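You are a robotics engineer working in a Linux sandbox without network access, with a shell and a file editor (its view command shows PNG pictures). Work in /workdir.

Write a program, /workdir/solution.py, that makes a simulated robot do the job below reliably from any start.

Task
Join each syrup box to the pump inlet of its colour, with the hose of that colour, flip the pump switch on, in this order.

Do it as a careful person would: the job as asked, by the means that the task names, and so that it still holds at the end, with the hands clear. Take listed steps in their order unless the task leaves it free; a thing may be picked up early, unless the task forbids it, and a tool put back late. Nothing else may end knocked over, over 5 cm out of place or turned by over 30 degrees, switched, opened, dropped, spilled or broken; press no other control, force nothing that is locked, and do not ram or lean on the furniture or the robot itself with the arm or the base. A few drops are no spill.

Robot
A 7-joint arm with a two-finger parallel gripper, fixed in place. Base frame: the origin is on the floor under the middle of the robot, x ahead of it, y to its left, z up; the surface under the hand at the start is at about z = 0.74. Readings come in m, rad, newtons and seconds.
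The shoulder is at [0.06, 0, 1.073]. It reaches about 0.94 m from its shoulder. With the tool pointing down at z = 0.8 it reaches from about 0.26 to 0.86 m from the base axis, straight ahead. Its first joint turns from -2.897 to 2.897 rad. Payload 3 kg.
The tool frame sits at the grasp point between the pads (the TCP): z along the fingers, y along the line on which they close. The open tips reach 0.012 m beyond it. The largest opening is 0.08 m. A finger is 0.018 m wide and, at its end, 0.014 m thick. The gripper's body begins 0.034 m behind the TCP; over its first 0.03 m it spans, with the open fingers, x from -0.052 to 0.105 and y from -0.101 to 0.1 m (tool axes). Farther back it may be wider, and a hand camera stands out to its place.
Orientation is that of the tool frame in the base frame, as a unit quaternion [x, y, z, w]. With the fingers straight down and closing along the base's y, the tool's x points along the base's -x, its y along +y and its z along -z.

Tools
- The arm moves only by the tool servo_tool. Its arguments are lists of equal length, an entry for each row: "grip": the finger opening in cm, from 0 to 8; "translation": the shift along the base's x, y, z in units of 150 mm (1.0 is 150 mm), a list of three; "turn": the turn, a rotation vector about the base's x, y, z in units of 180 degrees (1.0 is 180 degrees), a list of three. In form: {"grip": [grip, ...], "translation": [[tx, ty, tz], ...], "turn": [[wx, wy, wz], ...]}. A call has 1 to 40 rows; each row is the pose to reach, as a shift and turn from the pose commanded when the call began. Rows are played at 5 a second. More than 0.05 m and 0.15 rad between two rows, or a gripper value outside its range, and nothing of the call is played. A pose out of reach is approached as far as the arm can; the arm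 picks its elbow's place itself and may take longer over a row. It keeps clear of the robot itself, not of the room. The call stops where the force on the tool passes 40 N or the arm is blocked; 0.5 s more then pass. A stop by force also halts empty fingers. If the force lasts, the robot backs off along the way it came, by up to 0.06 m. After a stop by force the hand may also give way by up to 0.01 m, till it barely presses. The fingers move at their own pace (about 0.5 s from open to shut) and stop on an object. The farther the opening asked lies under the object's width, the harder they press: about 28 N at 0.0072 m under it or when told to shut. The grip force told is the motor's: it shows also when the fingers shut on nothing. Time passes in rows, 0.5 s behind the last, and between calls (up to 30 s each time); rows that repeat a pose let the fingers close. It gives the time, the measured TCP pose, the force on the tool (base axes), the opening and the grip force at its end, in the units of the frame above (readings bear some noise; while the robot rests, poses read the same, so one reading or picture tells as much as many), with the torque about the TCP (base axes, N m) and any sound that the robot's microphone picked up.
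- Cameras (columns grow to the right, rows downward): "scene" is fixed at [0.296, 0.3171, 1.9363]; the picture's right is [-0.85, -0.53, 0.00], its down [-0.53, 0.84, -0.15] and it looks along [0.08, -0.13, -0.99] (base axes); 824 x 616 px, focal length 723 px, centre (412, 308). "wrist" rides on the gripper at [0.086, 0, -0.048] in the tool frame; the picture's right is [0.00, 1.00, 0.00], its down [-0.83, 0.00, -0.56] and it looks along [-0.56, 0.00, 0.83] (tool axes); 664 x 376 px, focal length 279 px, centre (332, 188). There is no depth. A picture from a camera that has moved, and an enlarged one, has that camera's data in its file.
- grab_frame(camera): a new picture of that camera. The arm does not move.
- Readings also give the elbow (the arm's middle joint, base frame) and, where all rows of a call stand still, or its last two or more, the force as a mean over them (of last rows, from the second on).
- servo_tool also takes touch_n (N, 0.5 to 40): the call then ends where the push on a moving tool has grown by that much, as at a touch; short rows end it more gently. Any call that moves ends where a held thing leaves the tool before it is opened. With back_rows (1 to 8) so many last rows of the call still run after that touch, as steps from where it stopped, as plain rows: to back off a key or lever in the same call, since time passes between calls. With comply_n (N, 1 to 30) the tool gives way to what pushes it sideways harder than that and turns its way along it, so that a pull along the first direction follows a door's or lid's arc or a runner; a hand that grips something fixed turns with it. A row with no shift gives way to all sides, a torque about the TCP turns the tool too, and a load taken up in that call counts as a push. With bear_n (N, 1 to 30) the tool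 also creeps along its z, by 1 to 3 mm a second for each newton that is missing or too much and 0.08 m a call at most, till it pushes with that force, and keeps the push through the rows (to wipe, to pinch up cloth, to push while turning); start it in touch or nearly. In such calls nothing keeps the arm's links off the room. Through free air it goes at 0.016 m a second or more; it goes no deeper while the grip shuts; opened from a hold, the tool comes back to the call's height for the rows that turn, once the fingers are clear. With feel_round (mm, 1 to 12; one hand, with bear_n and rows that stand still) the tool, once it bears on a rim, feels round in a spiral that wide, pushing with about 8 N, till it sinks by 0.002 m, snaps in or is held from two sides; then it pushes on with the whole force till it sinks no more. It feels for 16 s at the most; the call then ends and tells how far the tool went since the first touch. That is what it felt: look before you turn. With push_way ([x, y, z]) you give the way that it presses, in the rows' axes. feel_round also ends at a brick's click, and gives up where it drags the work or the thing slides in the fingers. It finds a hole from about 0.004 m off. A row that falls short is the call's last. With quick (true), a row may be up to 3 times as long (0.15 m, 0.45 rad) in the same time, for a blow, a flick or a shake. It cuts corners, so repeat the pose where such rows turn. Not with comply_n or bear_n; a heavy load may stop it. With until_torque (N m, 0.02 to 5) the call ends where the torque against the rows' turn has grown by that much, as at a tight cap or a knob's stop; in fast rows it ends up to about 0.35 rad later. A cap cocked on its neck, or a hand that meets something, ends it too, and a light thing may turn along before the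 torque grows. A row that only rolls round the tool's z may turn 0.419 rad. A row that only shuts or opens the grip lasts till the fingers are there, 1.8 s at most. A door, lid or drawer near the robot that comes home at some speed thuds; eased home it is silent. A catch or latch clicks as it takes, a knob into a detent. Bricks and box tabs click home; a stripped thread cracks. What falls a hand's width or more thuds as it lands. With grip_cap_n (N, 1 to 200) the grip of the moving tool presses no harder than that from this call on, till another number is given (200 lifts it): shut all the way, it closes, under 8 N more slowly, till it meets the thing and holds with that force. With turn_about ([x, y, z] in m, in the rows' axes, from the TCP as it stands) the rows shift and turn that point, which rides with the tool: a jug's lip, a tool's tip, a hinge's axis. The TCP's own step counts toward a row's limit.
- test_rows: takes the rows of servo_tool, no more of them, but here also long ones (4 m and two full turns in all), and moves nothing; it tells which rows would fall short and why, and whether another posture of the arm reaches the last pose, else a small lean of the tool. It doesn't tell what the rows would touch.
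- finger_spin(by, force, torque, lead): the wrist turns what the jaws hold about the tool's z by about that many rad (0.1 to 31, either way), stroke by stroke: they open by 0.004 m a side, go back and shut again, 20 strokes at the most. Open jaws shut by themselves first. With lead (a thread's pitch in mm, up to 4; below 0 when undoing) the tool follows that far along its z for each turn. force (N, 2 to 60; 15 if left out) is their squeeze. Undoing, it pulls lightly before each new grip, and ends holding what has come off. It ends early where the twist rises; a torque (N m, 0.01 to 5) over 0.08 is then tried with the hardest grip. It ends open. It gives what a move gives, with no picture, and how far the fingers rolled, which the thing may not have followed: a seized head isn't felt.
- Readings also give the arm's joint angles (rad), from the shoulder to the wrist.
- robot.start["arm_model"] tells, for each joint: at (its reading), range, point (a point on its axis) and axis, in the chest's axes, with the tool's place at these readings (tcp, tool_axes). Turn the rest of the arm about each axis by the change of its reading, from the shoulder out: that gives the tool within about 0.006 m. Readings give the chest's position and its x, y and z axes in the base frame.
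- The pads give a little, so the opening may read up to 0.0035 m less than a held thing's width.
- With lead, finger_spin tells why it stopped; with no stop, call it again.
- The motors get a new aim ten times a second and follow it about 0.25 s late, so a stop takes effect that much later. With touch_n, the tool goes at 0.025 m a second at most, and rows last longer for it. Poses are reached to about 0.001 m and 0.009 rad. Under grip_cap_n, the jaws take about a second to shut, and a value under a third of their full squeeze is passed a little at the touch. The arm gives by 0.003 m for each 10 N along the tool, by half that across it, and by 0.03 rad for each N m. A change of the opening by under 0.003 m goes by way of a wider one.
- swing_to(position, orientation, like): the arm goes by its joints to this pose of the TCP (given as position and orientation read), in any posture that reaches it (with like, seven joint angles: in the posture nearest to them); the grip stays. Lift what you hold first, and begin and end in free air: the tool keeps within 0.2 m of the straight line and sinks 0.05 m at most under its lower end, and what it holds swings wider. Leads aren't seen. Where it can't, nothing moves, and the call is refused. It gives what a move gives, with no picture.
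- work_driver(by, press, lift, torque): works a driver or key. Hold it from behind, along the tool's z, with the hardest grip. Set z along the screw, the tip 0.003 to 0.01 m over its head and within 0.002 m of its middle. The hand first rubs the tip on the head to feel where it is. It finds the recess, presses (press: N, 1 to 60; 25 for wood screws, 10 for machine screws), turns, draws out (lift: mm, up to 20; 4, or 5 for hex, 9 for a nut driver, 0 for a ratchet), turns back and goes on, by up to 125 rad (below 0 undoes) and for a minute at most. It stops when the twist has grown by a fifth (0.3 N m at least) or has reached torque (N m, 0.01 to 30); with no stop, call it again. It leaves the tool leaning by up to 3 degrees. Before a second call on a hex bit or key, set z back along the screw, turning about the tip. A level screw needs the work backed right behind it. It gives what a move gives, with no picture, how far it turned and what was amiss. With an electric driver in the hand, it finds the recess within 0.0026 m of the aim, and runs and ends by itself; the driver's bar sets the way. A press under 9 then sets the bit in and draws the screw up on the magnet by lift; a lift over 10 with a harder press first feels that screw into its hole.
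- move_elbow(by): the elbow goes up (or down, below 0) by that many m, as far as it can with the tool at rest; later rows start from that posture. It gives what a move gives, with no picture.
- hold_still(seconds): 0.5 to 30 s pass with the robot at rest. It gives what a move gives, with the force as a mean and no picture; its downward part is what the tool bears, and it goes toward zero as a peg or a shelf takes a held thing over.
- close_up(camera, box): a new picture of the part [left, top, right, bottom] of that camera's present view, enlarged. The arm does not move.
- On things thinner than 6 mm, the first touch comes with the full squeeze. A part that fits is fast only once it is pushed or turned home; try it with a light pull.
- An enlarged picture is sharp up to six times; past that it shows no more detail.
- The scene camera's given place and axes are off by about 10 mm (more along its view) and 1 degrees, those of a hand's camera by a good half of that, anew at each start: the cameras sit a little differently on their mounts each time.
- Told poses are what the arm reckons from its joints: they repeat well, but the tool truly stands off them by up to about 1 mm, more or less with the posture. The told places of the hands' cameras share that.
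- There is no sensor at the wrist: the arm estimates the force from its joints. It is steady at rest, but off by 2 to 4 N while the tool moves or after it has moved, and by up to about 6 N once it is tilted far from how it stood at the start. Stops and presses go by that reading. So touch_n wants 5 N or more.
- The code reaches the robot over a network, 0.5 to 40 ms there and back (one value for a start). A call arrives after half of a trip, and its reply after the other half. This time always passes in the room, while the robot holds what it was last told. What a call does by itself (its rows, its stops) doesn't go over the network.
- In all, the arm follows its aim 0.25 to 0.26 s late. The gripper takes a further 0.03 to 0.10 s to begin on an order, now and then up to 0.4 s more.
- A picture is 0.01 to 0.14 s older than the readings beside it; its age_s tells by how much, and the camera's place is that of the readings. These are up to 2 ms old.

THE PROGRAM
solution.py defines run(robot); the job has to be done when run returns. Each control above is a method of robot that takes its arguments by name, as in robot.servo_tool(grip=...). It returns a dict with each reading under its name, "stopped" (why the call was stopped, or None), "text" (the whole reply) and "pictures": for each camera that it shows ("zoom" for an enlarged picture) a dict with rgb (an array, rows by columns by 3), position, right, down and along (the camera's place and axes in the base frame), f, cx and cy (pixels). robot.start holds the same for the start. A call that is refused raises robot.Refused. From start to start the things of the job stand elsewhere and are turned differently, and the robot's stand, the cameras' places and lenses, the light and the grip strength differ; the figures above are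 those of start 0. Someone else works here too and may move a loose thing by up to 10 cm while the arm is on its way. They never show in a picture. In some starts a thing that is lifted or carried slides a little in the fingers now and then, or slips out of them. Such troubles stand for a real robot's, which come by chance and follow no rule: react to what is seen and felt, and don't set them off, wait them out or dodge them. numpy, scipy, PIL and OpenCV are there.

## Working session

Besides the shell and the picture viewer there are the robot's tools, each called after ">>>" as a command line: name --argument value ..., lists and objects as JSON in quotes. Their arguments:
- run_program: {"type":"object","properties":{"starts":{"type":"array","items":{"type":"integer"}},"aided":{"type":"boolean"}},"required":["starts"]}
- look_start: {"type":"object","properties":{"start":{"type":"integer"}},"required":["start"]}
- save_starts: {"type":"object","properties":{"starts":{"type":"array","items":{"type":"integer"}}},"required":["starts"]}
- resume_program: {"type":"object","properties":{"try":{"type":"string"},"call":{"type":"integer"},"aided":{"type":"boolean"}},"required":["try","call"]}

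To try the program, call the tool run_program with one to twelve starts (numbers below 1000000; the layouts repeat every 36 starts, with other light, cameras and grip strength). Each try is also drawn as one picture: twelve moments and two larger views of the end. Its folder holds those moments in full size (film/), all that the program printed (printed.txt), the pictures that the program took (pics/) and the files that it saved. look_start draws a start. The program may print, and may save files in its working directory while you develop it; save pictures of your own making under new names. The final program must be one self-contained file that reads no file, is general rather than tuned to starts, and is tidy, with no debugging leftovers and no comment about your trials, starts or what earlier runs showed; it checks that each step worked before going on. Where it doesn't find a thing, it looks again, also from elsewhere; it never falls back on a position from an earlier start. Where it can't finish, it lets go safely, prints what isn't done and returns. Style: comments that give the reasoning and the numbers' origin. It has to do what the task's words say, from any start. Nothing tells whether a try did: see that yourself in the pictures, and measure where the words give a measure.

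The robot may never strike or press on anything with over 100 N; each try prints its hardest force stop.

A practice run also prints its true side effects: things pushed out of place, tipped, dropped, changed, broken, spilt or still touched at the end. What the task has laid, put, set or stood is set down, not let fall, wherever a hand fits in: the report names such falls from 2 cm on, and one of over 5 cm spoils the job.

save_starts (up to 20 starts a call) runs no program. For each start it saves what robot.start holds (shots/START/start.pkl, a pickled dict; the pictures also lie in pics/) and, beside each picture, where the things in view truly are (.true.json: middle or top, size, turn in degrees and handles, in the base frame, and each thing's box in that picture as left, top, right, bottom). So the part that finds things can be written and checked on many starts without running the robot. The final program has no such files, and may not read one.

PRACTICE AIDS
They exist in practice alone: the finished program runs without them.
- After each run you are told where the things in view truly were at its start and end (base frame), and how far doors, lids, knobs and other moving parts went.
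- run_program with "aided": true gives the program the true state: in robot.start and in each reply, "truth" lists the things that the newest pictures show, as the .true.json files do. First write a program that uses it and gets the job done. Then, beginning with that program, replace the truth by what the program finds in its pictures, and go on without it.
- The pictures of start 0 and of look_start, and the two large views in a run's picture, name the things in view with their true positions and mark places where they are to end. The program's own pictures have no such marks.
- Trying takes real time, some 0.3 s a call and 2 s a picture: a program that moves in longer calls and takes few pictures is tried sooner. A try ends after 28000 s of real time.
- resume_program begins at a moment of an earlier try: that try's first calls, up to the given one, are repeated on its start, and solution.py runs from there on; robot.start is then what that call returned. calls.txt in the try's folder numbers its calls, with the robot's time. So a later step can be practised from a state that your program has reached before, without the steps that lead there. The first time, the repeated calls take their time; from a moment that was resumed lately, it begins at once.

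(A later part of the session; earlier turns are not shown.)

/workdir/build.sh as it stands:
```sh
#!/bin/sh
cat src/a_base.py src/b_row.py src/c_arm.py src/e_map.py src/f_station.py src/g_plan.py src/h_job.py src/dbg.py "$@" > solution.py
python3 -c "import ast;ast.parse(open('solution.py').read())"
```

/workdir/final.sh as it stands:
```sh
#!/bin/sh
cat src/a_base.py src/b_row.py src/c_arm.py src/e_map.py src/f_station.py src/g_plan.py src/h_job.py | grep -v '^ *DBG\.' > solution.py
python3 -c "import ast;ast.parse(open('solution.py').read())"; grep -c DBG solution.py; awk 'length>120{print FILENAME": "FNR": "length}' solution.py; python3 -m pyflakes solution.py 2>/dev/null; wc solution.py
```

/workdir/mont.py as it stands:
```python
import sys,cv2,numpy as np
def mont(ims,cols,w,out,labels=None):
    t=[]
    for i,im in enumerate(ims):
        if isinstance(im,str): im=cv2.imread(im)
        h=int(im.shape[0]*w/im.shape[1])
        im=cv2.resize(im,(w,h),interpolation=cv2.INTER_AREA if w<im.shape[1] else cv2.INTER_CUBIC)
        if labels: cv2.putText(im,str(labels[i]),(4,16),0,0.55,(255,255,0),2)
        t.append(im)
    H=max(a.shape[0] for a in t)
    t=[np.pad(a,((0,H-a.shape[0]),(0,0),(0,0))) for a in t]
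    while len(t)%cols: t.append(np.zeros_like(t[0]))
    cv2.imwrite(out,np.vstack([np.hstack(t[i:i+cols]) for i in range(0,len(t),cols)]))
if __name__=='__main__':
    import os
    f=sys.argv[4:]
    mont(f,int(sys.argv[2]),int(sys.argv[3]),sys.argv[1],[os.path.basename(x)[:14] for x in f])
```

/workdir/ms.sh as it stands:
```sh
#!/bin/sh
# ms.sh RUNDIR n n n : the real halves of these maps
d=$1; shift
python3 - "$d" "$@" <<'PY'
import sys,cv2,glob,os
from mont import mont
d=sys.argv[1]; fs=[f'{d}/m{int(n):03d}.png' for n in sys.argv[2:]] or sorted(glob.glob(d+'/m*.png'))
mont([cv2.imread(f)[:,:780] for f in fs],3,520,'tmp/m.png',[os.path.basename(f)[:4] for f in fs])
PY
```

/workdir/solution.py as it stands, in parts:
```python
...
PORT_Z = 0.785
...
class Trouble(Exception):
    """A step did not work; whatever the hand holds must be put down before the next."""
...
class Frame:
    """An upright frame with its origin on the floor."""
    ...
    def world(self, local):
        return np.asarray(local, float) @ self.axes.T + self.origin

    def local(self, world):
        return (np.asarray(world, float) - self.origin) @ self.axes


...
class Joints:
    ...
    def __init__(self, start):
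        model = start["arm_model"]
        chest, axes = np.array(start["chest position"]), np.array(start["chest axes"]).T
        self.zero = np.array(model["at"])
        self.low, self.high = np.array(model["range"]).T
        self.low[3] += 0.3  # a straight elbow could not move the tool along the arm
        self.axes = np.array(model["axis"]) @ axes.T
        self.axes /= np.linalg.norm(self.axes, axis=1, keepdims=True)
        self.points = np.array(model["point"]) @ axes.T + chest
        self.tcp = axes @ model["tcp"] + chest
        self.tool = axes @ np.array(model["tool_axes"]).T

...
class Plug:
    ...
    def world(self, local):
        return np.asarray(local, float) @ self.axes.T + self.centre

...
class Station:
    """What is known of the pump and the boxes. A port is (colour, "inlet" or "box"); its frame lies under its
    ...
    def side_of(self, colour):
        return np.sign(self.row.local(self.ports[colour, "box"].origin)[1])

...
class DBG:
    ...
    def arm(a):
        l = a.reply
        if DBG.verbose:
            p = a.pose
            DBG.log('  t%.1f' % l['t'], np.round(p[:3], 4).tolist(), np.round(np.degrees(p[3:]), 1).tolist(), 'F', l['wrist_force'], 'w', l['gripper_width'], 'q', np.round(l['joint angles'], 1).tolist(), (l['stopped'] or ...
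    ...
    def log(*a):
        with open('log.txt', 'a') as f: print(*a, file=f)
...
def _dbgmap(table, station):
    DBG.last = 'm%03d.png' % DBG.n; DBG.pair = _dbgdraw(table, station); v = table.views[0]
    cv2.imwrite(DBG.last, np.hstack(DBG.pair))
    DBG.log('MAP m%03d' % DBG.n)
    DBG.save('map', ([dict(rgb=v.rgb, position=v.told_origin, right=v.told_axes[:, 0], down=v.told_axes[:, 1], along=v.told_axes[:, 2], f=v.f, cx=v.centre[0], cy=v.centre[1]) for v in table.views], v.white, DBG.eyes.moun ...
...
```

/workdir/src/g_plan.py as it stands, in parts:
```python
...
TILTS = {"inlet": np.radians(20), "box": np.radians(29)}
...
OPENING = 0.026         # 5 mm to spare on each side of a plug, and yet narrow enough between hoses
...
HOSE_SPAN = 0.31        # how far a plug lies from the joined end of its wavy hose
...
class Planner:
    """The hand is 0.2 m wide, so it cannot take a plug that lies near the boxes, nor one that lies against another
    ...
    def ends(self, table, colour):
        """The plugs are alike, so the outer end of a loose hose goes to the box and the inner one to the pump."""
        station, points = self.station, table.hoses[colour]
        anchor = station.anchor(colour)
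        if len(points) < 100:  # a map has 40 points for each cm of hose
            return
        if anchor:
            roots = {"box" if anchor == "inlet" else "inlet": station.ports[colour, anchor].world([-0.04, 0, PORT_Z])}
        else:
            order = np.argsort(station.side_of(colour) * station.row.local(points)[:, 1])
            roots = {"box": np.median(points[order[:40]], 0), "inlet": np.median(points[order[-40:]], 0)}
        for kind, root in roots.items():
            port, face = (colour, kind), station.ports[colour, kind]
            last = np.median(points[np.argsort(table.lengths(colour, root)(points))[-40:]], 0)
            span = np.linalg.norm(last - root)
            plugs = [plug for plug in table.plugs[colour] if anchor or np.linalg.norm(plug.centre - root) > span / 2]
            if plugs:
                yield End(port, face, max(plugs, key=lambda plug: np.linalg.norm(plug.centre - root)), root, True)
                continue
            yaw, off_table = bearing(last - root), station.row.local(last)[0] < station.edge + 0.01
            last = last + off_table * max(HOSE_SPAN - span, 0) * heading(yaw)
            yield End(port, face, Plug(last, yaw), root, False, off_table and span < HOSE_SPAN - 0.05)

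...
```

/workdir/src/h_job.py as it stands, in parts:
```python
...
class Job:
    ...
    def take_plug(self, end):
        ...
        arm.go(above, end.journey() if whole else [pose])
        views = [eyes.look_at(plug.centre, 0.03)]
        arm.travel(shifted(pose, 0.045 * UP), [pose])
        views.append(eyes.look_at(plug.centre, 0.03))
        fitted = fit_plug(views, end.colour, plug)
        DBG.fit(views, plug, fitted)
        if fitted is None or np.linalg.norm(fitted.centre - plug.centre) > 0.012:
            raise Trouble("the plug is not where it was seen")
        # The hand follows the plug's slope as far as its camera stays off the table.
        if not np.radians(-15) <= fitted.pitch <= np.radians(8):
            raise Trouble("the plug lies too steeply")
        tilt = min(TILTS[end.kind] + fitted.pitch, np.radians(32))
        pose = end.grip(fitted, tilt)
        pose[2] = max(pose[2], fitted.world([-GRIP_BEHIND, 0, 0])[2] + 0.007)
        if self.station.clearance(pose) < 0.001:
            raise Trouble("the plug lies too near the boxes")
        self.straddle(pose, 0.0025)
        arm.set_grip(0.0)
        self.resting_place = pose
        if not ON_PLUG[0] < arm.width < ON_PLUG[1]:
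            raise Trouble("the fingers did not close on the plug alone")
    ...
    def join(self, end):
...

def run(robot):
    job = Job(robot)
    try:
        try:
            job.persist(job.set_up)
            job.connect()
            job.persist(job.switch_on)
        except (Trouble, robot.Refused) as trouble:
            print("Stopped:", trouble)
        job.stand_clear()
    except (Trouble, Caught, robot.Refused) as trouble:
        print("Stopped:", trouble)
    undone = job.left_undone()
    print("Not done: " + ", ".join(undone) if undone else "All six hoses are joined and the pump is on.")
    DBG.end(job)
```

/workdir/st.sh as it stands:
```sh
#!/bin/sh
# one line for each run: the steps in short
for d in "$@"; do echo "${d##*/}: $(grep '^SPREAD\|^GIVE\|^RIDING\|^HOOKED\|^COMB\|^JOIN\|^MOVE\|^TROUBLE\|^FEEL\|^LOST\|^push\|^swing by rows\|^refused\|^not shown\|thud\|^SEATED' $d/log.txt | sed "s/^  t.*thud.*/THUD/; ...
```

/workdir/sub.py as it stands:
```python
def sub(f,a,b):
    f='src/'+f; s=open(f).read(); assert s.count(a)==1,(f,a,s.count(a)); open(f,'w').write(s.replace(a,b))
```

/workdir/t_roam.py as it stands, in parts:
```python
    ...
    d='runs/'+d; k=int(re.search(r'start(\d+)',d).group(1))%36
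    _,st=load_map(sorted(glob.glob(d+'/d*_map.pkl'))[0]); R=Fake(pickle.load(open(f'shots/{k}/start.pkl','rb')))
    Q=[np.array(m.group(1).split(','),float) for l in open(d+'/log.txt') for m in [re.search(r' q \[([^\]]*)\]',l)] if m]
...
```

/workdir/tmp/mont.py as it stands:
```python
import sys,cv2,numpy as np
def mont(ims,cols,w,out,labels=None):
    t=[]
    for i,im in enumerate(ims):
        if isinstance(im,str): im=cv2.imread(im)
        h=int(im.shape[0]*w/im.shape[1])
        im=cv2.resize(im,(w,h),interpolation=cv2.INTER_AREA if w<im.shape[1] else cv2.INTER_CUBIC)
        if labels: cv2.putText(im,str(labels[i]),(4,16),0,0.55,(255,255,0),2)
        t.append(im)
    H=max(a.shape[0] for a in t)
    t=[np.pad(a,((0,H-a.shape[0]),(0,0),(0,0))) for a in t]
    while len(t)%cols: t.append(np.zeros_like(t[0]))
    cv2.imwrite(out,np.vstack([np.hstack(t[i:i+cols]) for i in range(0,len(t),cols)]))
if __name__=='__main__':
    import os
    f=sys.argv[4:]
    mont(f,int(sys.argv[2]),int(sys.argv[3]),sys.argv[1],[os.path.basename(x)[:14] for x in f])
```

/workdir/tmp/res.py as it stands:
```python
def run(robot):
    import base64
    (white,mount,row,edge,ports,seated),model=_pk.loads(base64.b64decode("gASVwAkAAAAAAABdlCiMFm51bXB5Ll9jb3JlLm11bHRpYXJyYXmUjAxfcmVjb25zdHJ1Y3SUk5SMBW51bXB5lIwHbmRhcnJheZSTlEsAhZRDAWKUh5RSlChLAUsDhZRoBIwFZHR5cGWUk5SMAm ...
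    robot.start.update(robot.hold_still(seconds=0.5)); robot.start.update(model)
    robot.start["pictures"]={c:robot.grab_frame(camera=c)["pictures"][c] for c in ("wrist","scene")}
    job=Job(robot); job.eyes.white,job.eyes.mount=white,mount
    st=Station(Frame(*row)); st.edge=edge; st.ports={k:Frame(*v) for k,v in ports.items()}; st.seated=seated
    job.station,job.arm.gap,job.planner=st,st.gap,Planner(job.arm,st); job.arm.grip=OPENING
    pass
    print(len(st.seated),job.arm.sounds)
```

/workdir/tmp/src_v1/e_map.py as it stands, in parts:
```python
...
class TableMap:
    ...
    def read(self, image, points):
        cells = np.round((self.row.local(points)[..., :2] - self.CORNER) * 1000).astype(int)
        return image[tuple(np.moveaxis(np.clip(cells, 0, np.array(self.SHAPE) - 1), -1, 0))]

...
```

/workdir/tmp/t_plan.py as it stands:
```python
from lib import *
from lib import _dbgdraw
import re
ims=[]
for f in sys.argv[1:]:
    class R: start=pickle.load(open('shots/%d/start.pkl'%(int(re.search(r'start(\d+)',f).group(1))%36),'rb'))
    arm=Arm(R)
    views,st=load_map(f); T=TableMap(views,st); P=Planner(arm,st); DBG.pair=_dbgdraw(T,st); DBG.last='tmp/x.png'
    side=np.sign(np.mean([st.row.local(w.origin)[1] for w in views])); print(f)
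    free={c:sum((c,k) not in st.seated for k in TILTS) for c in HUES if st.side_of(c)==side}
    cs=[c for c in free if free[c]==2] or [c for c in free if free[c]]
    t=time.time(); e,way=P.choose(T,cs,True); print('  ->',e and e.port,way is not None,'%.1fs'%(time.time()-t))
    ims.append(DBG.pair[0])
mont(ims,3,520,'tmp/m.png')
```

```bash
cd /workdir && ls runs/035_start57/m*.png | sed 's/.*\/m//; s/.png//' | tr '\n' ' '; ./st.sh runs/035_start57
```

```text
000 004 005 008 012 015 018 022 025 029 033 036 040 043 046 050 054 057 061 064 068 071 075 080 083 087 090 093 096 099 102 106 109 110 111 114 116 118 121 123 126 128 130 133 136 138 140 143 146 148 151 154 158 159 160 161 162 165 166 167 168 171 173 176 179 182 183 186 189 191 193 196 199 202 204 207 210 211 212 214 217 219 222 224 227 230 233 235 238 241 242 243 035_start57: Jgre.i+ mbro.i Jbro.i+ mred.i mred.i Jred.i+ mblu.i mblu.i spread Jblu.i+ myel.i Jyel.i+ mora.i mora.i Jora.i+ mora.b spread spread spread [down on sth] mora.b Jora.b+ myel.b Jyel.b+ mgre.b Jgre.b+ mred.b spread spread [the hose was held back] mblu.b Jblu.b+ mred.b [the hose was held back] mred.b [the hose was held back] mred.b [the hose was held back] mred.b [the hose was held back] mred.b [the hose was held back] mbro.b spread mred.b [the hose was held back] not shown ('brown', 'inlet') LOST ('brown', 'inlet') mbro.i Jbro.i [the plug lies too steeply] Jbro.i [the plug lies too steeply] mbro.i Jbro.i [the plug lies too steeply] mbro.i Jbro.b [the plug lies too steeply] Jbro.b [the plug lies too steeply] mbro.b mbro.b Jbro.b [the plug lies too steeply] Jbro.b [the plug lies too steeply] mbro.b mbro.b Jbro.b [the plug lies too steeply] mbro.b mred.b Jred.b+ mbro.b mbro.i Jbro.b [the plug lies too steeply] mbro.b mbro.b mbro.b mbro.i mbro.b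 Jbro.b [the plug lies too steeply] Jbro.b [the plug lies too steeply] mbro.b mbro.i mbro.i Jbro.i [the plug lies too steeply] mbro.i mbro.b Jbro.i [the plug lies too steeply] mbro.i Jbro.i [the plug lies too steeply] mbro.i Jbro.b [the plug lies too steeply] mbro.b mbro.b mbro.b Jbro.i [the plug lies too steeply] mbro.i mbro.i 
```

```bash
cd /workdir && ./ms.sh runs/035_start57 106 109 111 114 118 121 130 143 162 183 202 230 && grep -A2 -n 'MAP m1[01][0-9]' runs/035_start57/log.txt | cut -c1-200 | head -40; grep 'shift?' runs/035_start57/log.txt | sed -n '9,24p' | cut -c1-200;  grep '^fit brown' runs/035_start57/log.txt | tail -15
```

```text
912:MAP m102
913-burden ('red', 'box') 0.0
914-burden ('brown', 'box') 0.46
--
944:MAP m106
945-burden ('red', 'box') 0.0
946-burden ('brown', 'box') 0.65
--
970:MAP m109
971-not shown ('brown', 'inlet')
972-swing [0.3 0.4 0.  1.8 0.1 1.2 0.2] margin 1.24
--
979:MAP m110
980-swing [ 0.6 -0.   0.   2.2  0.1  1.2  0.5] margin 0.86
981-  t1279.4 [0.4558, 0.2885, 1.03] [0.0, -12.9, -0.1] F [-0.9, 0.2, -1.4] w 0.0601 q [0.2, -0.0, 0.4, 2.2, 0.1, 1.2, 0.5]   
--
984:MAP m111
985-pick? ('brown', 'inlet') [-28.  -2. 749.] yaw -27 facing -43  clear -0.012 beside 0.000 0
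986-shift? ('brown', 'inlet') seen cost 4.2 plug [-28.  -2.] -27 to [-150.  198.] -77 grip [-143.   61.] 2 0 z27 to [-176.  327.] -48
--
1006:MAP m114
1007-pick? ('brown', 'inlet') [-151.  256.  755.] yaw -19 facing -64  clear 0.086 beside 0.040 0
1008-JOIN ('brown', 'inlet')
--
1026:MAP m116
1027-pick? ('brown', 'inlet') [-151.  255.  755.] yaw -20 facing -65  clear 0.085 beside 0.040 1
1028-JOIN ('brown', 'inlet')
--
1046:MAP m118
1047-pick? ('brown', 'inlet') [-151.  255.  756.] yaw -19 facing -64  clear 0.085 beside 0.040 2
1048-shift? ('brown', 'inlet') seen cost 0.6 plug [-151.  255.] -19 to [-100.  275.] -19 grip [-181.  265.] -21 0 z13 to [-130.  285.] -21
shift? ('yellow', 'inlet') GUESS cost 4.8 plug [-85.  72.] 75 to [-130.  -28.] 100 grip [-134.   11.] 45 0 z13 to [-148. -103.] 70
shift? ('orange', 'inlet') seen cost 8.3 plug [ -58. -110.] 108 to [-110. -210.] 83 grip [ -58. -255.] 19 25 z16 to [-171. -341.] -6
shift? ('orange', 'inlet') seen cost 4.1 plug [ -58. -110.] 103 to [-130. -190.] 93 grip [ -57. -252.] 19 25 z16 to [-153. -331.] 9
shift? ('orange', 'inlet') seen cost 2.9 plug [ -70. -206.] 72 to [-120. -226.] 82 grip [-134. -327.] 13 0 z13 to [-163. -356.] 23
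shift? ('brown', 'inlet') seen cost 4.2 plug [-28.  -2.] -27 to [-150.  198.] -77 grip [-143.   61.] 2 0 z27 to [-176.  327.] -48
shift? ('brown', 'inlet') seen cost 0.6 plug [-151.  255.] -19 to [-100.  275.] -19 grip [-181.  265.] -21 0 z13 to [-130.  285.] -21
shift? ('brown', 'inlet') seen cost 0.4 plug [-136.  286.] -1 to [-90. 346.] -1 grip [-170.  287.] -9 0 z13 to [-124.  347.] -9
shift? ('brown', 'box') seen cost 0.9 plug [-139.  348.] 0 to [-90. 348.] 0 grip [-195.  346.] -2 0 z13 to [-146.  346.] -2
shift? ('brown', 'box') seen cost 0.9 plug [-143.  348.] 2 to [-90. 408.] 2 grip [-213.  348.] -1 0 z13 to [-160.  408.] -1
shift? ('brown', 'box') seen cost 0.3 plug [-143.  404.] 21 to [-90. 444.] 21 grip [-178.  403.] -1 0 z13 to [-125.  443.] -1
shift? ('brown', 'box') seen cost 0.3 plug [-145.  443.] 6 to [-100.  463.] 6 grip [-178.  441.] -5 0 z13 to [-133.  461.] -5
shift? ('brown', 'box') seen cost 0.4 plug [-138.  461.] 9 to [-90. 441.] 9 grip [-179.  459.] -5 0 z13 to [-130.  439.] -5
shift? ('brown', 'box') seen cost 0.3 plug [-144.  450.] 13 to [-90. 430.] 13 grip [-192.  441.] 0 0 z13 to [-138.  421.] 0
shift? ('brown', 'inlet') seen cost 0.7 plug [-134.  417.] 16 to [-90. 457.] 6 grip [-164.  420.] -4 0 z13 to [-119.  465.] -14
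shift? ('brown', 'box') seen cost 0.7 plug [-143.  463.] 8 to [-110.  443.] 18 grip [-196.  463.] -6 0 z13 to [-161.  434.] 4
shift? ('brown', 'box') seen cost 0.2 plug [-143.  466.] 12 to [-90. 466.] 12 grip [-195.  465.] -1 0 z13 to [-142.  465.] -1
fit brown [0.4765 0.4033 0.7584] [-16.3  15.3] agree 43.0
fit brown [0.4896 0.4348 0.7588] [-2.6 13.9] agree 35.5
fit brown [0.4867 0.4962 0.7591] [ 2.9 15.3] agree 42.0
fit brown [0.4873 0.4964 0.7591] [ 3.  15.4] agree 42.0
fit brown [0.4819 0.5558 0.7602] [ 7.4 15. ] agree 33.0
fit brown [0.4819 0.5558 0.7599] [ 7.4 14.8] agree 33.5
fit brown [0.4875 0.608  0.7594] [ 1.7 14.9] agree 31.0
fit brown [0.4819 0.6129 0.76  ] [ 2.2 14.7] agree 31.0
fit brown [0.4983 0.6531 0.7576] [10.5 12. ] agree 37.0
fit brown [0.4989 0.6533 0.757 ] [10.8 12.3] agree 30.5
fit brown [0.4965 0.6145 0.7576] [ 0.7 11.9] agree 37.5
fit brown [0.491  0.6272 0.7586] [-1.8 11.2] agree 34.0
fit brown [0.4961 0.6313 0.758 ] [ 1.3 10.6] agree 34.5
fit brown [0.4924 0.6426 0.7576] [ 3.7 12.9] agree 35.0
fit brown [0.509  0.6114 0.7548] [3.  9.3] agree 31.5
```

View /workdir/tmp/m.png

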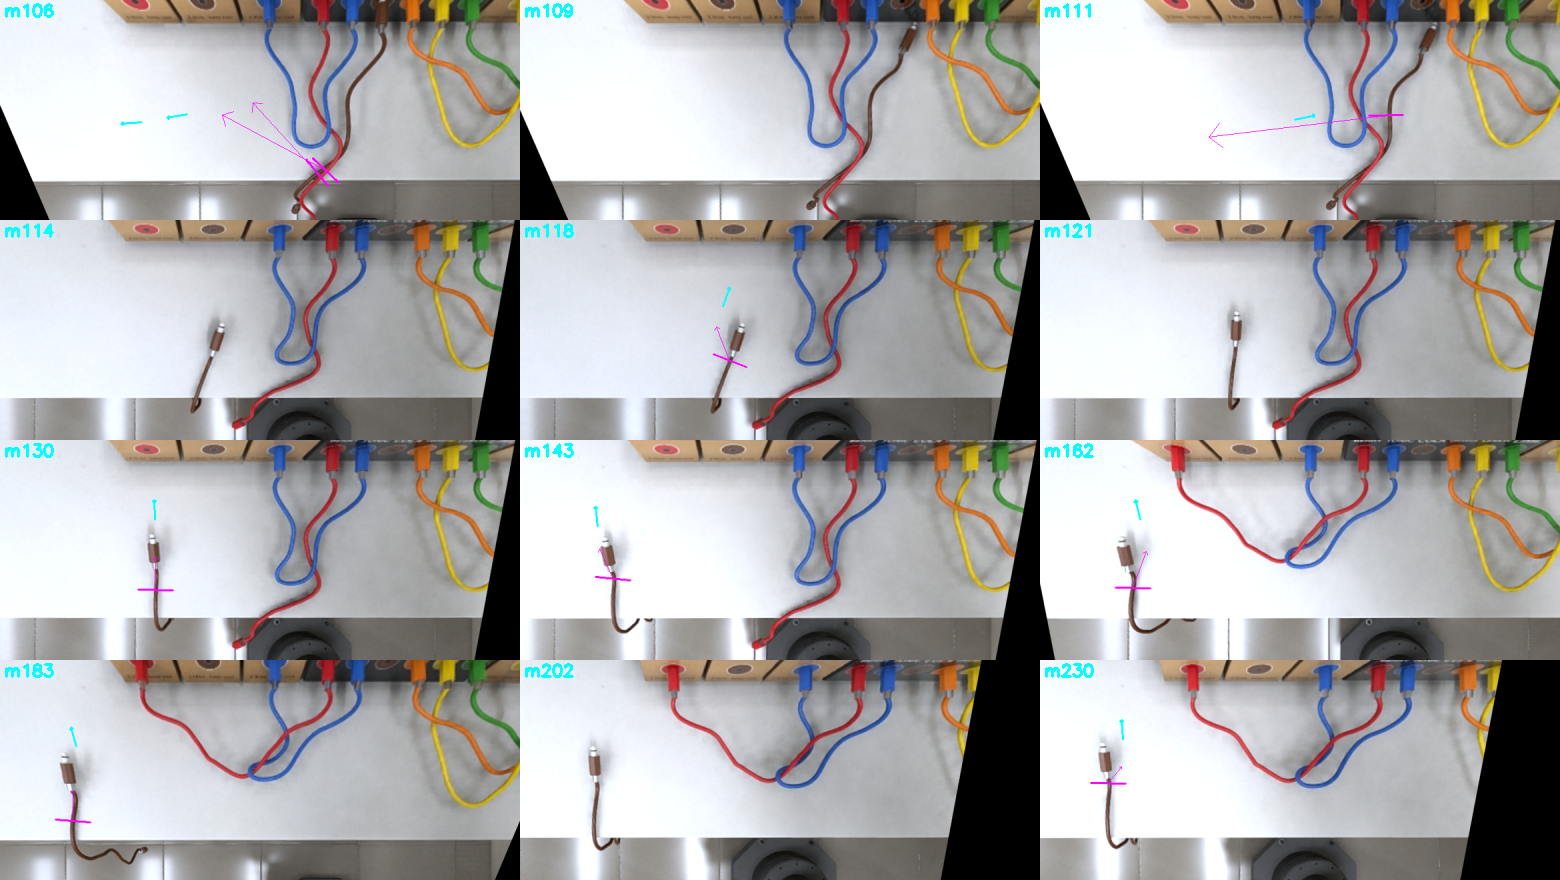

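```bash
cd /workdir && python3 - <<'EOF'
from sub import sub
sub('h_job.py','''        # The hand follows the plug's slope as far as its camera stays off the table.
        if not np.radians(-15) <= fitted.pitch <= np.radians(8):
            raise Trouble("the plug lies too steeply")
        tilt = min(TILTS[end.kind] + fitted.pitch, np.radians(32))
''','''        # The hand follows the plug's slope as far as its camera stays off the table; a port forgives 5 degrees more.
        tilt = min(TILTS[end.kind] + fitted.pitch, np.radians(32))
        if not np.radians(-15) <= fitted.pitch <= tilt - TILTS[end.kind] + np.radians(5):
            raise Trouble("the plug lies too steeply")
''')
sub('g_plan.py','''        if anchor:
            roots = {"box" if anchor == "inlet" else "inlet": station.ports[colour, anchor].world([-0.04, 0, PORT_Z])}
        else:
            order = np.argsort(station.side_of(colour) * station.row.local(points)[:, 1])
''','''        u, v, _ = station.row.local(points).T
        if anchor:
            roots = {"box" if anchor == "inlet" else "inlet": station.ports[colour, anchor].world([-0.04, 0, PORT_Z])}
        elif u.min() < station.edge and np.ptp(v[u > station.edge - 0.01]) < HOSE_SPAN / 3:
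            # It runs straight off the table, so the end that is left on it is made fast at the pump.
            roots = {"inlet": points[u.argmin()]}
        else:
            order = np.argsort(station.side_of(colour) * v)
''')
EOF
cat > mkres.py <<'EOF'
# mkres.py 'python body' RUNDIR:MAP ... : builds solution.py that resumes with the station of that map; prints the call numbers
import sys,pickle,base64,re,os
body=sys.argv[1]; cases={}
for a in sys.argv[2:]:
    d,n=a.split(':'); n=int(n)
    pics,*rest=pickle.load(open(f'{d}/d{n:03d}_map.pkl','rb'))
    k=int(re.search(r'start(\d+)',d).group(1))%36
    s=pickle.load(open(f'shots/{k}/start.pkl','rb'))
    L=open(d+'/log.txt').read().split('\n'); i=L.index('MAP m%03d'%n)
    t=next(float(l.split()[0][1:]) for l in L[i::-1] if l.startswith('  t'))
    cases[t]=(rest,{x:s[x] for x in ('arm_model','chest position','chest axes')})
    print(d,n,[l.split()[0] for l in open(d+'/calls.txt') if float(l.split()[1])<=t+0.01 and ('swing' in l or 'servo' in l)][-1],t)
blob=base64.b64encode(pickle.dumps(cases)).decode()
open('tmp/res.py','w').write(f'''
def run(robot):
    import base64
    robot.start.update(robot.hold_still(seconds=0.5))
    cases=_pk.loads(base64.b64decode("{blob}"))
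    (white,mount,row,edge,ports,seated),model=cases[min(cases,key=lambda t:abs(t-robot.start["t"]))]
    robot.start.update(model)
    robot.start["pictures"]={{c:robot.grab_frame(camera=c)["pictures"][c] for c in ("wrist","scene")}}
    job=Job(robot); job.eyes.white,job.eyes.mount=white,mount
    st=Station(Frame(*row)); st.edge=edge; st.ports={{k:Frame(*v) for k,v in ports.items()}}; st.seated=seated
    job.station,job.arm.gap,job.planner=st,st.gap,Planner(job.arm,st); job.arm.grip=OPENING
'''+''.join('    '+l+'\n' for l in body.split(';'))+'    print(len(st.seated),job.arm.sounds)\n')
os.system('./build.sh tmp/res.py')
EOF
grep -n '^MAP\|^MOVE\|^JOIN\|thud' runs/035_start53/log.txt | cut -c1-60 | sed -n '30,75p' | tr '\n' ' '; echo; grep -n '^MAP\|^MOVE\|^JOIN\|thud' runs/031_start50/log.txt | cut -c1-60 | sed -n '36,60p' | tr '\n' ' '; python3 t_plan.py runs/035_start57/d130_map.pkl runs/035_start57/d111_map.pkl runs/035_start57/d183_map.pkl 2>&1 | cut -c1-200
```

```text
481:MAP m050 488:JOIN ('orange', 'box') 523:MAP m054 529:MOVE ('yellow', 'box') 551:MAP m057 556:MOVE ('green', 'box') 584:MAP m062 589:MOVE ('green', 'box') 621:MAP m066 627:MOVE ('green', 'box') 651:  t747.9 [0.2587, -0.4426, 1.0302] [-44.8, -25.0, 0.2] F 654:MAP m070 659:MOVE ('green', 'box') 678:MAP m073 682:JOIN ('green', 'box') 721:MAP m077 724:MOVE ('yellow', 'box') 743:MAP m080 748:MOVE ('blue', 'box') 780:MAP m084 785:MOVE ('blue', 'box') 817:MAP m088 823:MOVE ('blue', 'box') 843:MAP m091 852:MOVE ('red', 'box') 884:MAP m095 894:MOVE ('red', 'box') 926:MAP m099 934:MOVE ('brown', 'box') 951:  t1093.3 [0.4911, -0.0816, 1.0304] [-44.7, -12.9, 0.0]  954:MAP m102 959:MOVE ('brown', 'box') 991:MAP m106 996:MOVE ('brown', 'box') 1029:MAP m111 1034:JOIN ('brown', 'box') 1069:MAP m115 1073:MOVE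 ('blue', 'box') 1093:MAP m118 1098:MAP m119 1103:MAP m120 1106:MOVE ('yellow', 'box') 1132:MAP m124 1135:MOVE ('yellow', 'box') 1155:MAP m127 1158:JOIN ('yellow', 'box') 
573:MAP m064 576:MOVE ('red', 'box') 599:MAP m067 602:MOVE ('red', 'box') 625:MAP m070 628:MOVE ('blue', 'box') 645:  t852.8 [0.0471, 0.7058, 1.0298] [44.7, -25.0, 0.0] F [ 648:MAP m073 653:MOVE ('blue', 'box') 670:  t898.0 [0.0817, 0.5628, 1.0303] [44.7, -13.1, 0.1] F [ 673:MAP m076 676:MOVE ('red', 'box') 708:MAP m080 711:MOVE ('blue', 'box') 731:MAP m083 733:JOIN ('blue', 'box') 765:MAP m087 767:MOVE ('red', 'box') 787:MAP m090 792:MAP m091 797:MAP m092 799:JOIN ('red', 'box') 832:MAP m096 837:MAP m097 runs/035_start57/d130_map.pkl
pick? ('brown', 'inlet') [-139.  348.  756.] yaw 0 facing -50  clear 0.100 beside 0.040 0
  -> ('brown', 'inlet') False 0.0s
runs/035_start57/d111_map.pkl
pick? ('brown', 'inlet') [-28.  -2. 749.] yaw -27 facing -43  clear -0.012 beside 0.000 0
shift? ('brown', 'inlet') seen cost 4.4 plug [-28.  -2.] -27 to [-150.  198.] -77 grip [-143.   61.] 2 0 z27 to [-176.  327.] -48
  -> ('brown', 'inlet') True 0.6s
runs/035_start57/d183_map.pkl
pick? ('brown', 'inlet') [-145.  465.  765.] yaw 16 facing -40  clear 0.079 beside 0.040 0
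  -> ('brown', 'inlet') False 0.0s
```

```bash
cd /workdir && python3 mkres.py 'job.work(1,2);job.work(1,1)' runs/035_start57:87 runs/035_start57:130 runs/031_start50:70; grep -n '^MAP\|^MOVE\|^JOIN\|^TROU' runs/035_start57/log.txt | cut -c1-60 | sed -n '52,72p' | tr '\n' ' '
```

```text
runs/035_start57 87 648 958.0
runs/035_start57 130 946 1442.8
runs/031_start50 70 525 810.1
786:MAP m087 790:MOVE ('red', 'box') 799:TROUBLE the hose was held back 811:MAP m090 815:MOVE ('red', 'box') 824:TROUBLE the hose was held back 836:MAP m093 840:MOVE ('red', 'box') 849:TROUBLE the hose was held back 861:MAP m096 865:MOVE ('red', 'box') 874:TROUBLE the hose was held back 886:MAP m099 891:MOVE ('red', 'box') 900:TROUBLE the hose was held back 912:MAP m102 917:MOVE ('brown', 'box') 944:MAP m106 949:MOVE ('red', 'box') 958:TROUBLE the hose was held back 970:MAP m109 
```

>>> resume_program --try "035_start57" --call 648

```text
start 57: the program ran to its end; ended at 1158 s after 132 calls; force stops 0; side effects: none; picture: runs/036_start57/film.png
truly, at the start (base frame, m): brown hose middle [0.458, 0.396, 0.747]; brown hose plug middle [0.468, 0.574, 0.748], turned -2.0 degrees; brown hose plug middle [0.457, 0.218, 0.748], turned 179.0 degrees; orange hose middle [0.59, -0.135, 0.744]; orange hose plug middle [0.57, 0.045, 0.748], turned 16.0 degrees; orange hose plug middle [0.666, -0.298, 0.748], turned -164.0 degrees; red hose middle [0.413, 0.315, 0.745]; red hose plug middle [0.422, 0.492, 0.749], turned -1.0 degrees; red hose plug middle [0.41, 0.137, 0.748], turned 178.0 degrees; green hose middle [0.468, -0.151, 0.744]; green hose plug middle [0.469, 0.028, 0.748], turned 1.0 degrees; green hose plug middle [0.474, -0.328, 0.748], turned -179.0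 degrees; blue hose middle [0.593, 0.395, 0.744]; blue hose plug middle [0.597, 0.573, 0.748], turned 0.0 degrees; blue hose plug middle [0.596, 0.217, 0.748], turned 180.0 degrees; yellow hose middle [0.472, 0.008, 0.746]
truly, at the end (base frame, m): brown hose middle [0.527, 0.294, 0.777]; brown hose plug middle [0.613, 0.411, 0.784], turned -90.0 degrees; brown hose plug middle [0.611, 0.171, 0.785], turned -92.0 degrees; orange hose middle [0.529, -0.001, 0.775]; orange hose plug middle [0.613, 0.129, 0.785], turned -88.0 degrees; orange hose plug middle [0.612, -0.111, 0.785], turned -92.0 degrees; red hose middle [0.533, 0.376, 0.773]; red hose plug middle [0.612, 0.501, 0.785], turned -88.0 degrees; red hose plug middle [0.612, 0.251, 0.785], turned -92.0 degrees; green hose middle [0.534, -0.077, 0.772]; green hose plug middle [0.612, 0.049, 0.785], turned -88.0 degrees; green hose plug middle [0.613, -0.202, 0.785], turned -91.0 degrees; blue hose middle [0.511, 0.266, 0.767]; blue hose plug middle [0.613, 0.322, 0.785], turned -89.0 degrees; blue hose plug middle [0.612, 0.21, 0.785], turned -90.0 degrees; yellow hose middle [0.506, 0.035, 0.776]
truly, parts that move: pump switch slides from 0 (shut) to 32 (open) mm: 0 at the start, 0 to 0 on the way, 0 at the end
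12 ['snap', 'snap']
```

>>> resume_program --try "035_start57" --call 946

```text
start 57: the program ran to its end; ended at 1603 s after 120 calls; force stops 0; side effects: none; picture: runs/037_start57/film.png
truly, at the start (base frame, m): brown hose middle [0.458, 0.396, 0.747]; brown hose plug middle [0.468, 0.574, 0.748], turned -2.0 degrees; brown hose plug middle [0.457, 0.218, 0.748], turned 179.0 degrees; orange hose middle [0.59, -0.135, 0.744]; orange hose plug middle [0.57, 0.045, 0.748], turned 16.0 degrees; orange hose plug middle [0.666, -0.298, 0.748], turned -164.0 degrees; red hose middle [0.413, 0.315, 0.745]; red hose plug middle [0.422, 0.492, 0.749], turned -1.0 degrees; red hose plug middle [0.41, 0.137, 0.748], turned 178.0 degrees; green hose middle [0.468, -0.151, 0.744]; green hose plug middle [0.469, 0.028, 0.748], turned 1.0 degrees; green hose plug middle [0.474, -0.328, 0.748], turned -179.0 degrees; blue hose middle [0.593, 0.395, 0.744]; blue hose plug middle [0.597, 0.573, 0.748], turned 0.0 degrees; blue hose plug middle [0.596, 0.217, 0.748], turned 180.0 degrees; yellow hose middle [0.472, 0.008, 0.746]
truly, at the end (base frame, m): brown hose middle [0.527, 0.293, 0.789]; brown hose plug middle [0.612, 0.412, 0.785], turned 91.0 degrees; brown hose plug middle [0.612, 0.171, 0.785], turned -88.0 degrees; orange hose middle [0.53, -0.001, 0.773]; orange hose plug middle [0.613, 0.129, 0.785], turned -88.0 degrees; orange hose plug middle [0.612, -0.111, 0.785], turned -92.0 degrees; red hose middle [0.533, 0.375, 0.774]; red hose plug middle [0.613, 0.502, 0.785], turned -89.0 degrees; red hose plug middle [0.612, 0.25, 0.785], turned -91.0 degrees; green hose middle [0.534, -0.077, 0.771]; green hose plug middle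 [0.612, 0.049, 0.785], turned -88.0 degrees; green hose plug middle [0.613, -0.202, 0.785], turned -91.0 degrees; blue hose middle [0.514, 0.279, 0.768]; blue hose plug middle [0.613, 0.322, 0.785], turned -91.0 degrees; blue hose plug middle [0.612, 0.211, 0.785], turned -91.0 degrees; yellow hose middle [0.507, 0.035, 0.768]
12 ['snap', 'snap', 'snap']
```

>>> resume_program --try "031_start50" --call 525

```text
start 50: the program ran to its end; ended at 943 s after 91 calls; force stops 0; side effects: none; picture: runs/038_start50/film.png
truly, at the start (base frame, m): brown hose middle [0.002, 0.581, 0.744]; brown hose plug middle [-0.121, 0.71, 0.748], turned 45.0 degrees; brown hose plug middle [0.13, 0.458, 0.748], turned -135.0 degrees; orange hose middle [0.399, 0.402, 0.745]; orange hose plug middle [0.273, 0.527, 0.748], turned 47.0 degrees; orange hose plug middle [0.534, 0.286, 0.748], turned -130.0 degrees; red hose middle [0.002, 0.673, 0.744]; red hose plug middle [-0.136, 0.785, 0.748], turned 52.0 degrees; red hose plug middle [0.145, 0.567, 0.748], turned -128.0 degrees; green hose middle [0.38, 0.253, 0.744]; green hose plug middle [0.249, 0.374, 0.748], turned 48.0 degrees; green hose plug middle [0.515, 0.137, 0.748], turned -132.0 degrees; blue hose middle [0.09, 0.692, 0.744]; blue hose plug middle [-0.032, 0.822, 0.748], turned 44.0 degrees; blue hose plug middle [0.216, 0.567, 0.748], turned -136.0 degrees; yellow hose middle [0.462, 0.332, 0.746]
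truly, at the end (base frame, m): brown hose middle [0.142, 0.621, 0.77]; brown hose plug middle [0.106, 0.759, 0.785], turned -42.0 degrees; brown hose plug middle [0.277, 0.589, 0.785], turned -47.0 degrees; orange hose middle [0.333, 0.416, 0.776]; orange hose plug middle [0.307, 0.56, 0.785], turned -43.0 degrees; orange hose plug middle [0.476, 0.389, 0.785], turned -47.0 degrees; red hose middle [0.1, 0.683, 0.77]; red hose plug middle [0.044, 0.823, 0.785], turned -41.0 degrees; red hose plug middle [0.221, 0.646, 0.785], turned -46.0 degrees; green hose middle [0.393, 0.384, 0.772]; green hose plug middle [0.363, 0.504, 0.784], turned -44.0 degrees; green hose plug middle [0.525, 0.312, 0.785], turned -54.0 degrees; blue hose middle [0.131, 0.592, 0.765]; blue hose plug middle [0.17, 0.697, 0.785], turned -48.0 degrees; blue hose plug middle [0.248, 0.616, 0.785], turned -46.0 degrees; yellow hose middle [0.307, 0.419, 0.765]
truly, parts that move: pump switch slides from 0 (shut) to 32 (open) mm: 0 at the start, 0 to 0 on the way, 0 at the end
12 ['snap', 'snap']
```

```bash
cd /workdir && ./st.sh runs/036_start57 runs/037_start57 runs/038_start50; ls runs/038_start50 | grep '^b' | tr '\n' ' '; grep -B3 -A6 '^GIVE\|^RIDING' runs/03[678]*/log.txt | sed 's/ q \[[^]]*\]//' | cut -c1-190 | head -60
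```

```text
036_start57: mred.b GIVE mred.b GIVE Jred.b+ mbro.b Jbro.b+ 
037_start57: Jbro.i+ mbro.b Jbro.b+ Jred.b+ 
038_start50: mblu.b RIDING HOOKED Jred.b+ Jblu.b+ 
b001_down.jpg b002_hooked.jpg b003_released.jpg runs/036_start57/log.txt-  t972.6 [0.4114, 0.219, 0.7529] [128.7, -0.1, -0.2] F [0.5, -1.0, -0.8] w 0.0053   
runs/036_start57/log.txt-  t978.4 [0.4501, 0.2262, 0.8782] [131.8, 17.0, 17.8] F [0.5, 0.1, -2.2] w 0.0053   
runs/036_start57/log.txt-  t982.2 [0.4611, 0.2926, 0.8775] [86.4, 16.8, 17.9] F [3.8, -3.7, -4.1] w 0.0053 stopped in row 8: the force on the tool changed by as much as was asked; th  
runs/036_start57/log.txt:GIVE
runs/036_start57/log.txt-  t986.9 [0.4776, 0.288, 0.774] [31.9, 0.1, 0.1] F [-1.3, 0.4, -1.4] w 0.0053   
runs/036_start57/log.txt-  t987.7 [0.477, 0.2878, 0.775] [31.9, 0.1, 0.1] F [-0.5, -0.2, -1.6] w 0.0053   
runs/036_start57/log.txt-  t989.8 [0.4773, 0.2879, 0.7581] [31.9, 0.3, 0.2] F [0.3, -0.7, -0.2] w 0.0053 stopped in row 7: the force on the tool changed by as much as was asked; th  
runs/036_start57/log.txt-  t990.9 [0.4775, 0.2878, 0.7586] [31.9, 0.3, 0.2] F [0.9, -0.1, 0.6] w 0.0261   
runs/036_start57/log.txt-  t991.8 [0.4764, 0.2874, 0.773] [31.9, 0.3, 0.2] F [0.0, -1.3, -2.0] w 0.0264   
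runs/036_start57/log.txt-  t992.7 [0.4769, 0.2874, 0.7738] [31.9, 0.3, 0.2] F [-1.4, -0.3, 0.0] w 0.0601   
--
runs/036_start57/log.txt-  t1019.0 [0.3957, 0.269, 0.7534] [126.8, 0.1, 0.1] F [0.1, -1.5, 0.0] w 0.0089   
runs/036_start57/log.txt-  t1023.9 [0.4158, 0.267, 0.8605] [128.5, 16.1, 12.5] F [0.4, -0.7, -2.7] w 0.0086   
runs/036_start57/log.txt-  t1027.5 [0.4391, 0.3281, 0.8606] [77.2, 16.1, 12.5] F [1.4, -3.8, -2.6] w 0.0089 stopped in row 8: the force on the tool changed by as much as was asked; th  
runs/036_start57/log.txt:GIVE
runs/036_start57/log.txt-  t1031.6 [0.4546, 0.3199, 0.7737] [16.2, 0.1, 0.1] F [1.7, -2.6, -1.1] w 0.0089   
runs/036_start57/log.txt-  t1032.4 [0.4549, 0.3197, 0.7747] [16.2, 0.0, 0.2] F [1.6, -1.4, -2.0] w 0.0089   
runs/036_start57/log.txt-  t1034.3 [0.4551, 0.3196, 0.7549] [16.2, 0.1, 0.2] F [1.3, -0.1, 0.5] w 0.0089   
runs/036_start57/log.txt-  t1035.4 [0.4546, 0.3194, 0.7546] [16.0, 0.1, 0.2] F [-0.5, -0.1, -0.6] w 0.0257   
runs/036_start57/log.txt-  t1036.3 [0.4547, 0.3193, 0.7702] [16.0, 0.1, 0.2] F [1.1, 0.4, -2.5] w 0.0257   
runs/036_start57/log.txt-  t1037.3 [0.4548, 0.3195, 0.7702] [16.1, 0.3, 0.2] F [1.1, -0.2, -2.6] w 0.0597   
--
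runs/038_start50/log.txt-  t845.2 [0.0546, 0.6617, 0.7732] [103.1, 0.4, -0.1] F [-2.9, -1.3, -0.9] w 0.0263   
runs/038_start50/log.txt-  t846.1 [0.0545, 0.6617, 0.7731] [103.1, 0.4, -0.1] F [-3.0, -0.6, 0.3] w 0.0601   
runs/038_start50/log.txt-  t853.3 [0.0554, 0.6614, 0.9382] [103.1, 0.4, -0.1] F [-0.2, -1.9, -2.2] w 0.0601   
runs/038_start50/log.txt:RIDING
runs/038_start50/log.txt-  t854.2 [0.0552, 0.6621, 0.9383] [103.1, 0.4, -0.1] F [-0.2, -1.7, -2.3] w 0.0601   
runs/038_start50/log.txt-HOOKED
runs/038_start50/log.txt-  t857.0 [0.0547, 0.6622, 0.8132] [103.1, 0.2, -0.1] F [-1.1, -1.8, -1.7] w 0.0601   
runs/038_start50/log.txt-  t860.3 [0.0524, 0.6593, 0.8127] [12.9, -0.3, -0.2] F [-1.9, -1.6, 0.1] w 0.0601   
runs/038_start50/log.txt-  t865.9 [0.0523, 0.6587, 0.9388] [13.0, -0.3, -0.2] F [-2.5, -1.3, -2.2] w 0.0601   
runs/038_start50/log.txt-swing [1.5 0.9 0.1 0.8 0.3 1.8 0.7] margin 0.44
```

```bash
cd /workdir && cp -r src tmp/src_v8 && ./final.sh && cp solution.py tmp/final_v8.py && ./build.sh
```

```text
0
 1724 11874 95547 solution.py
```

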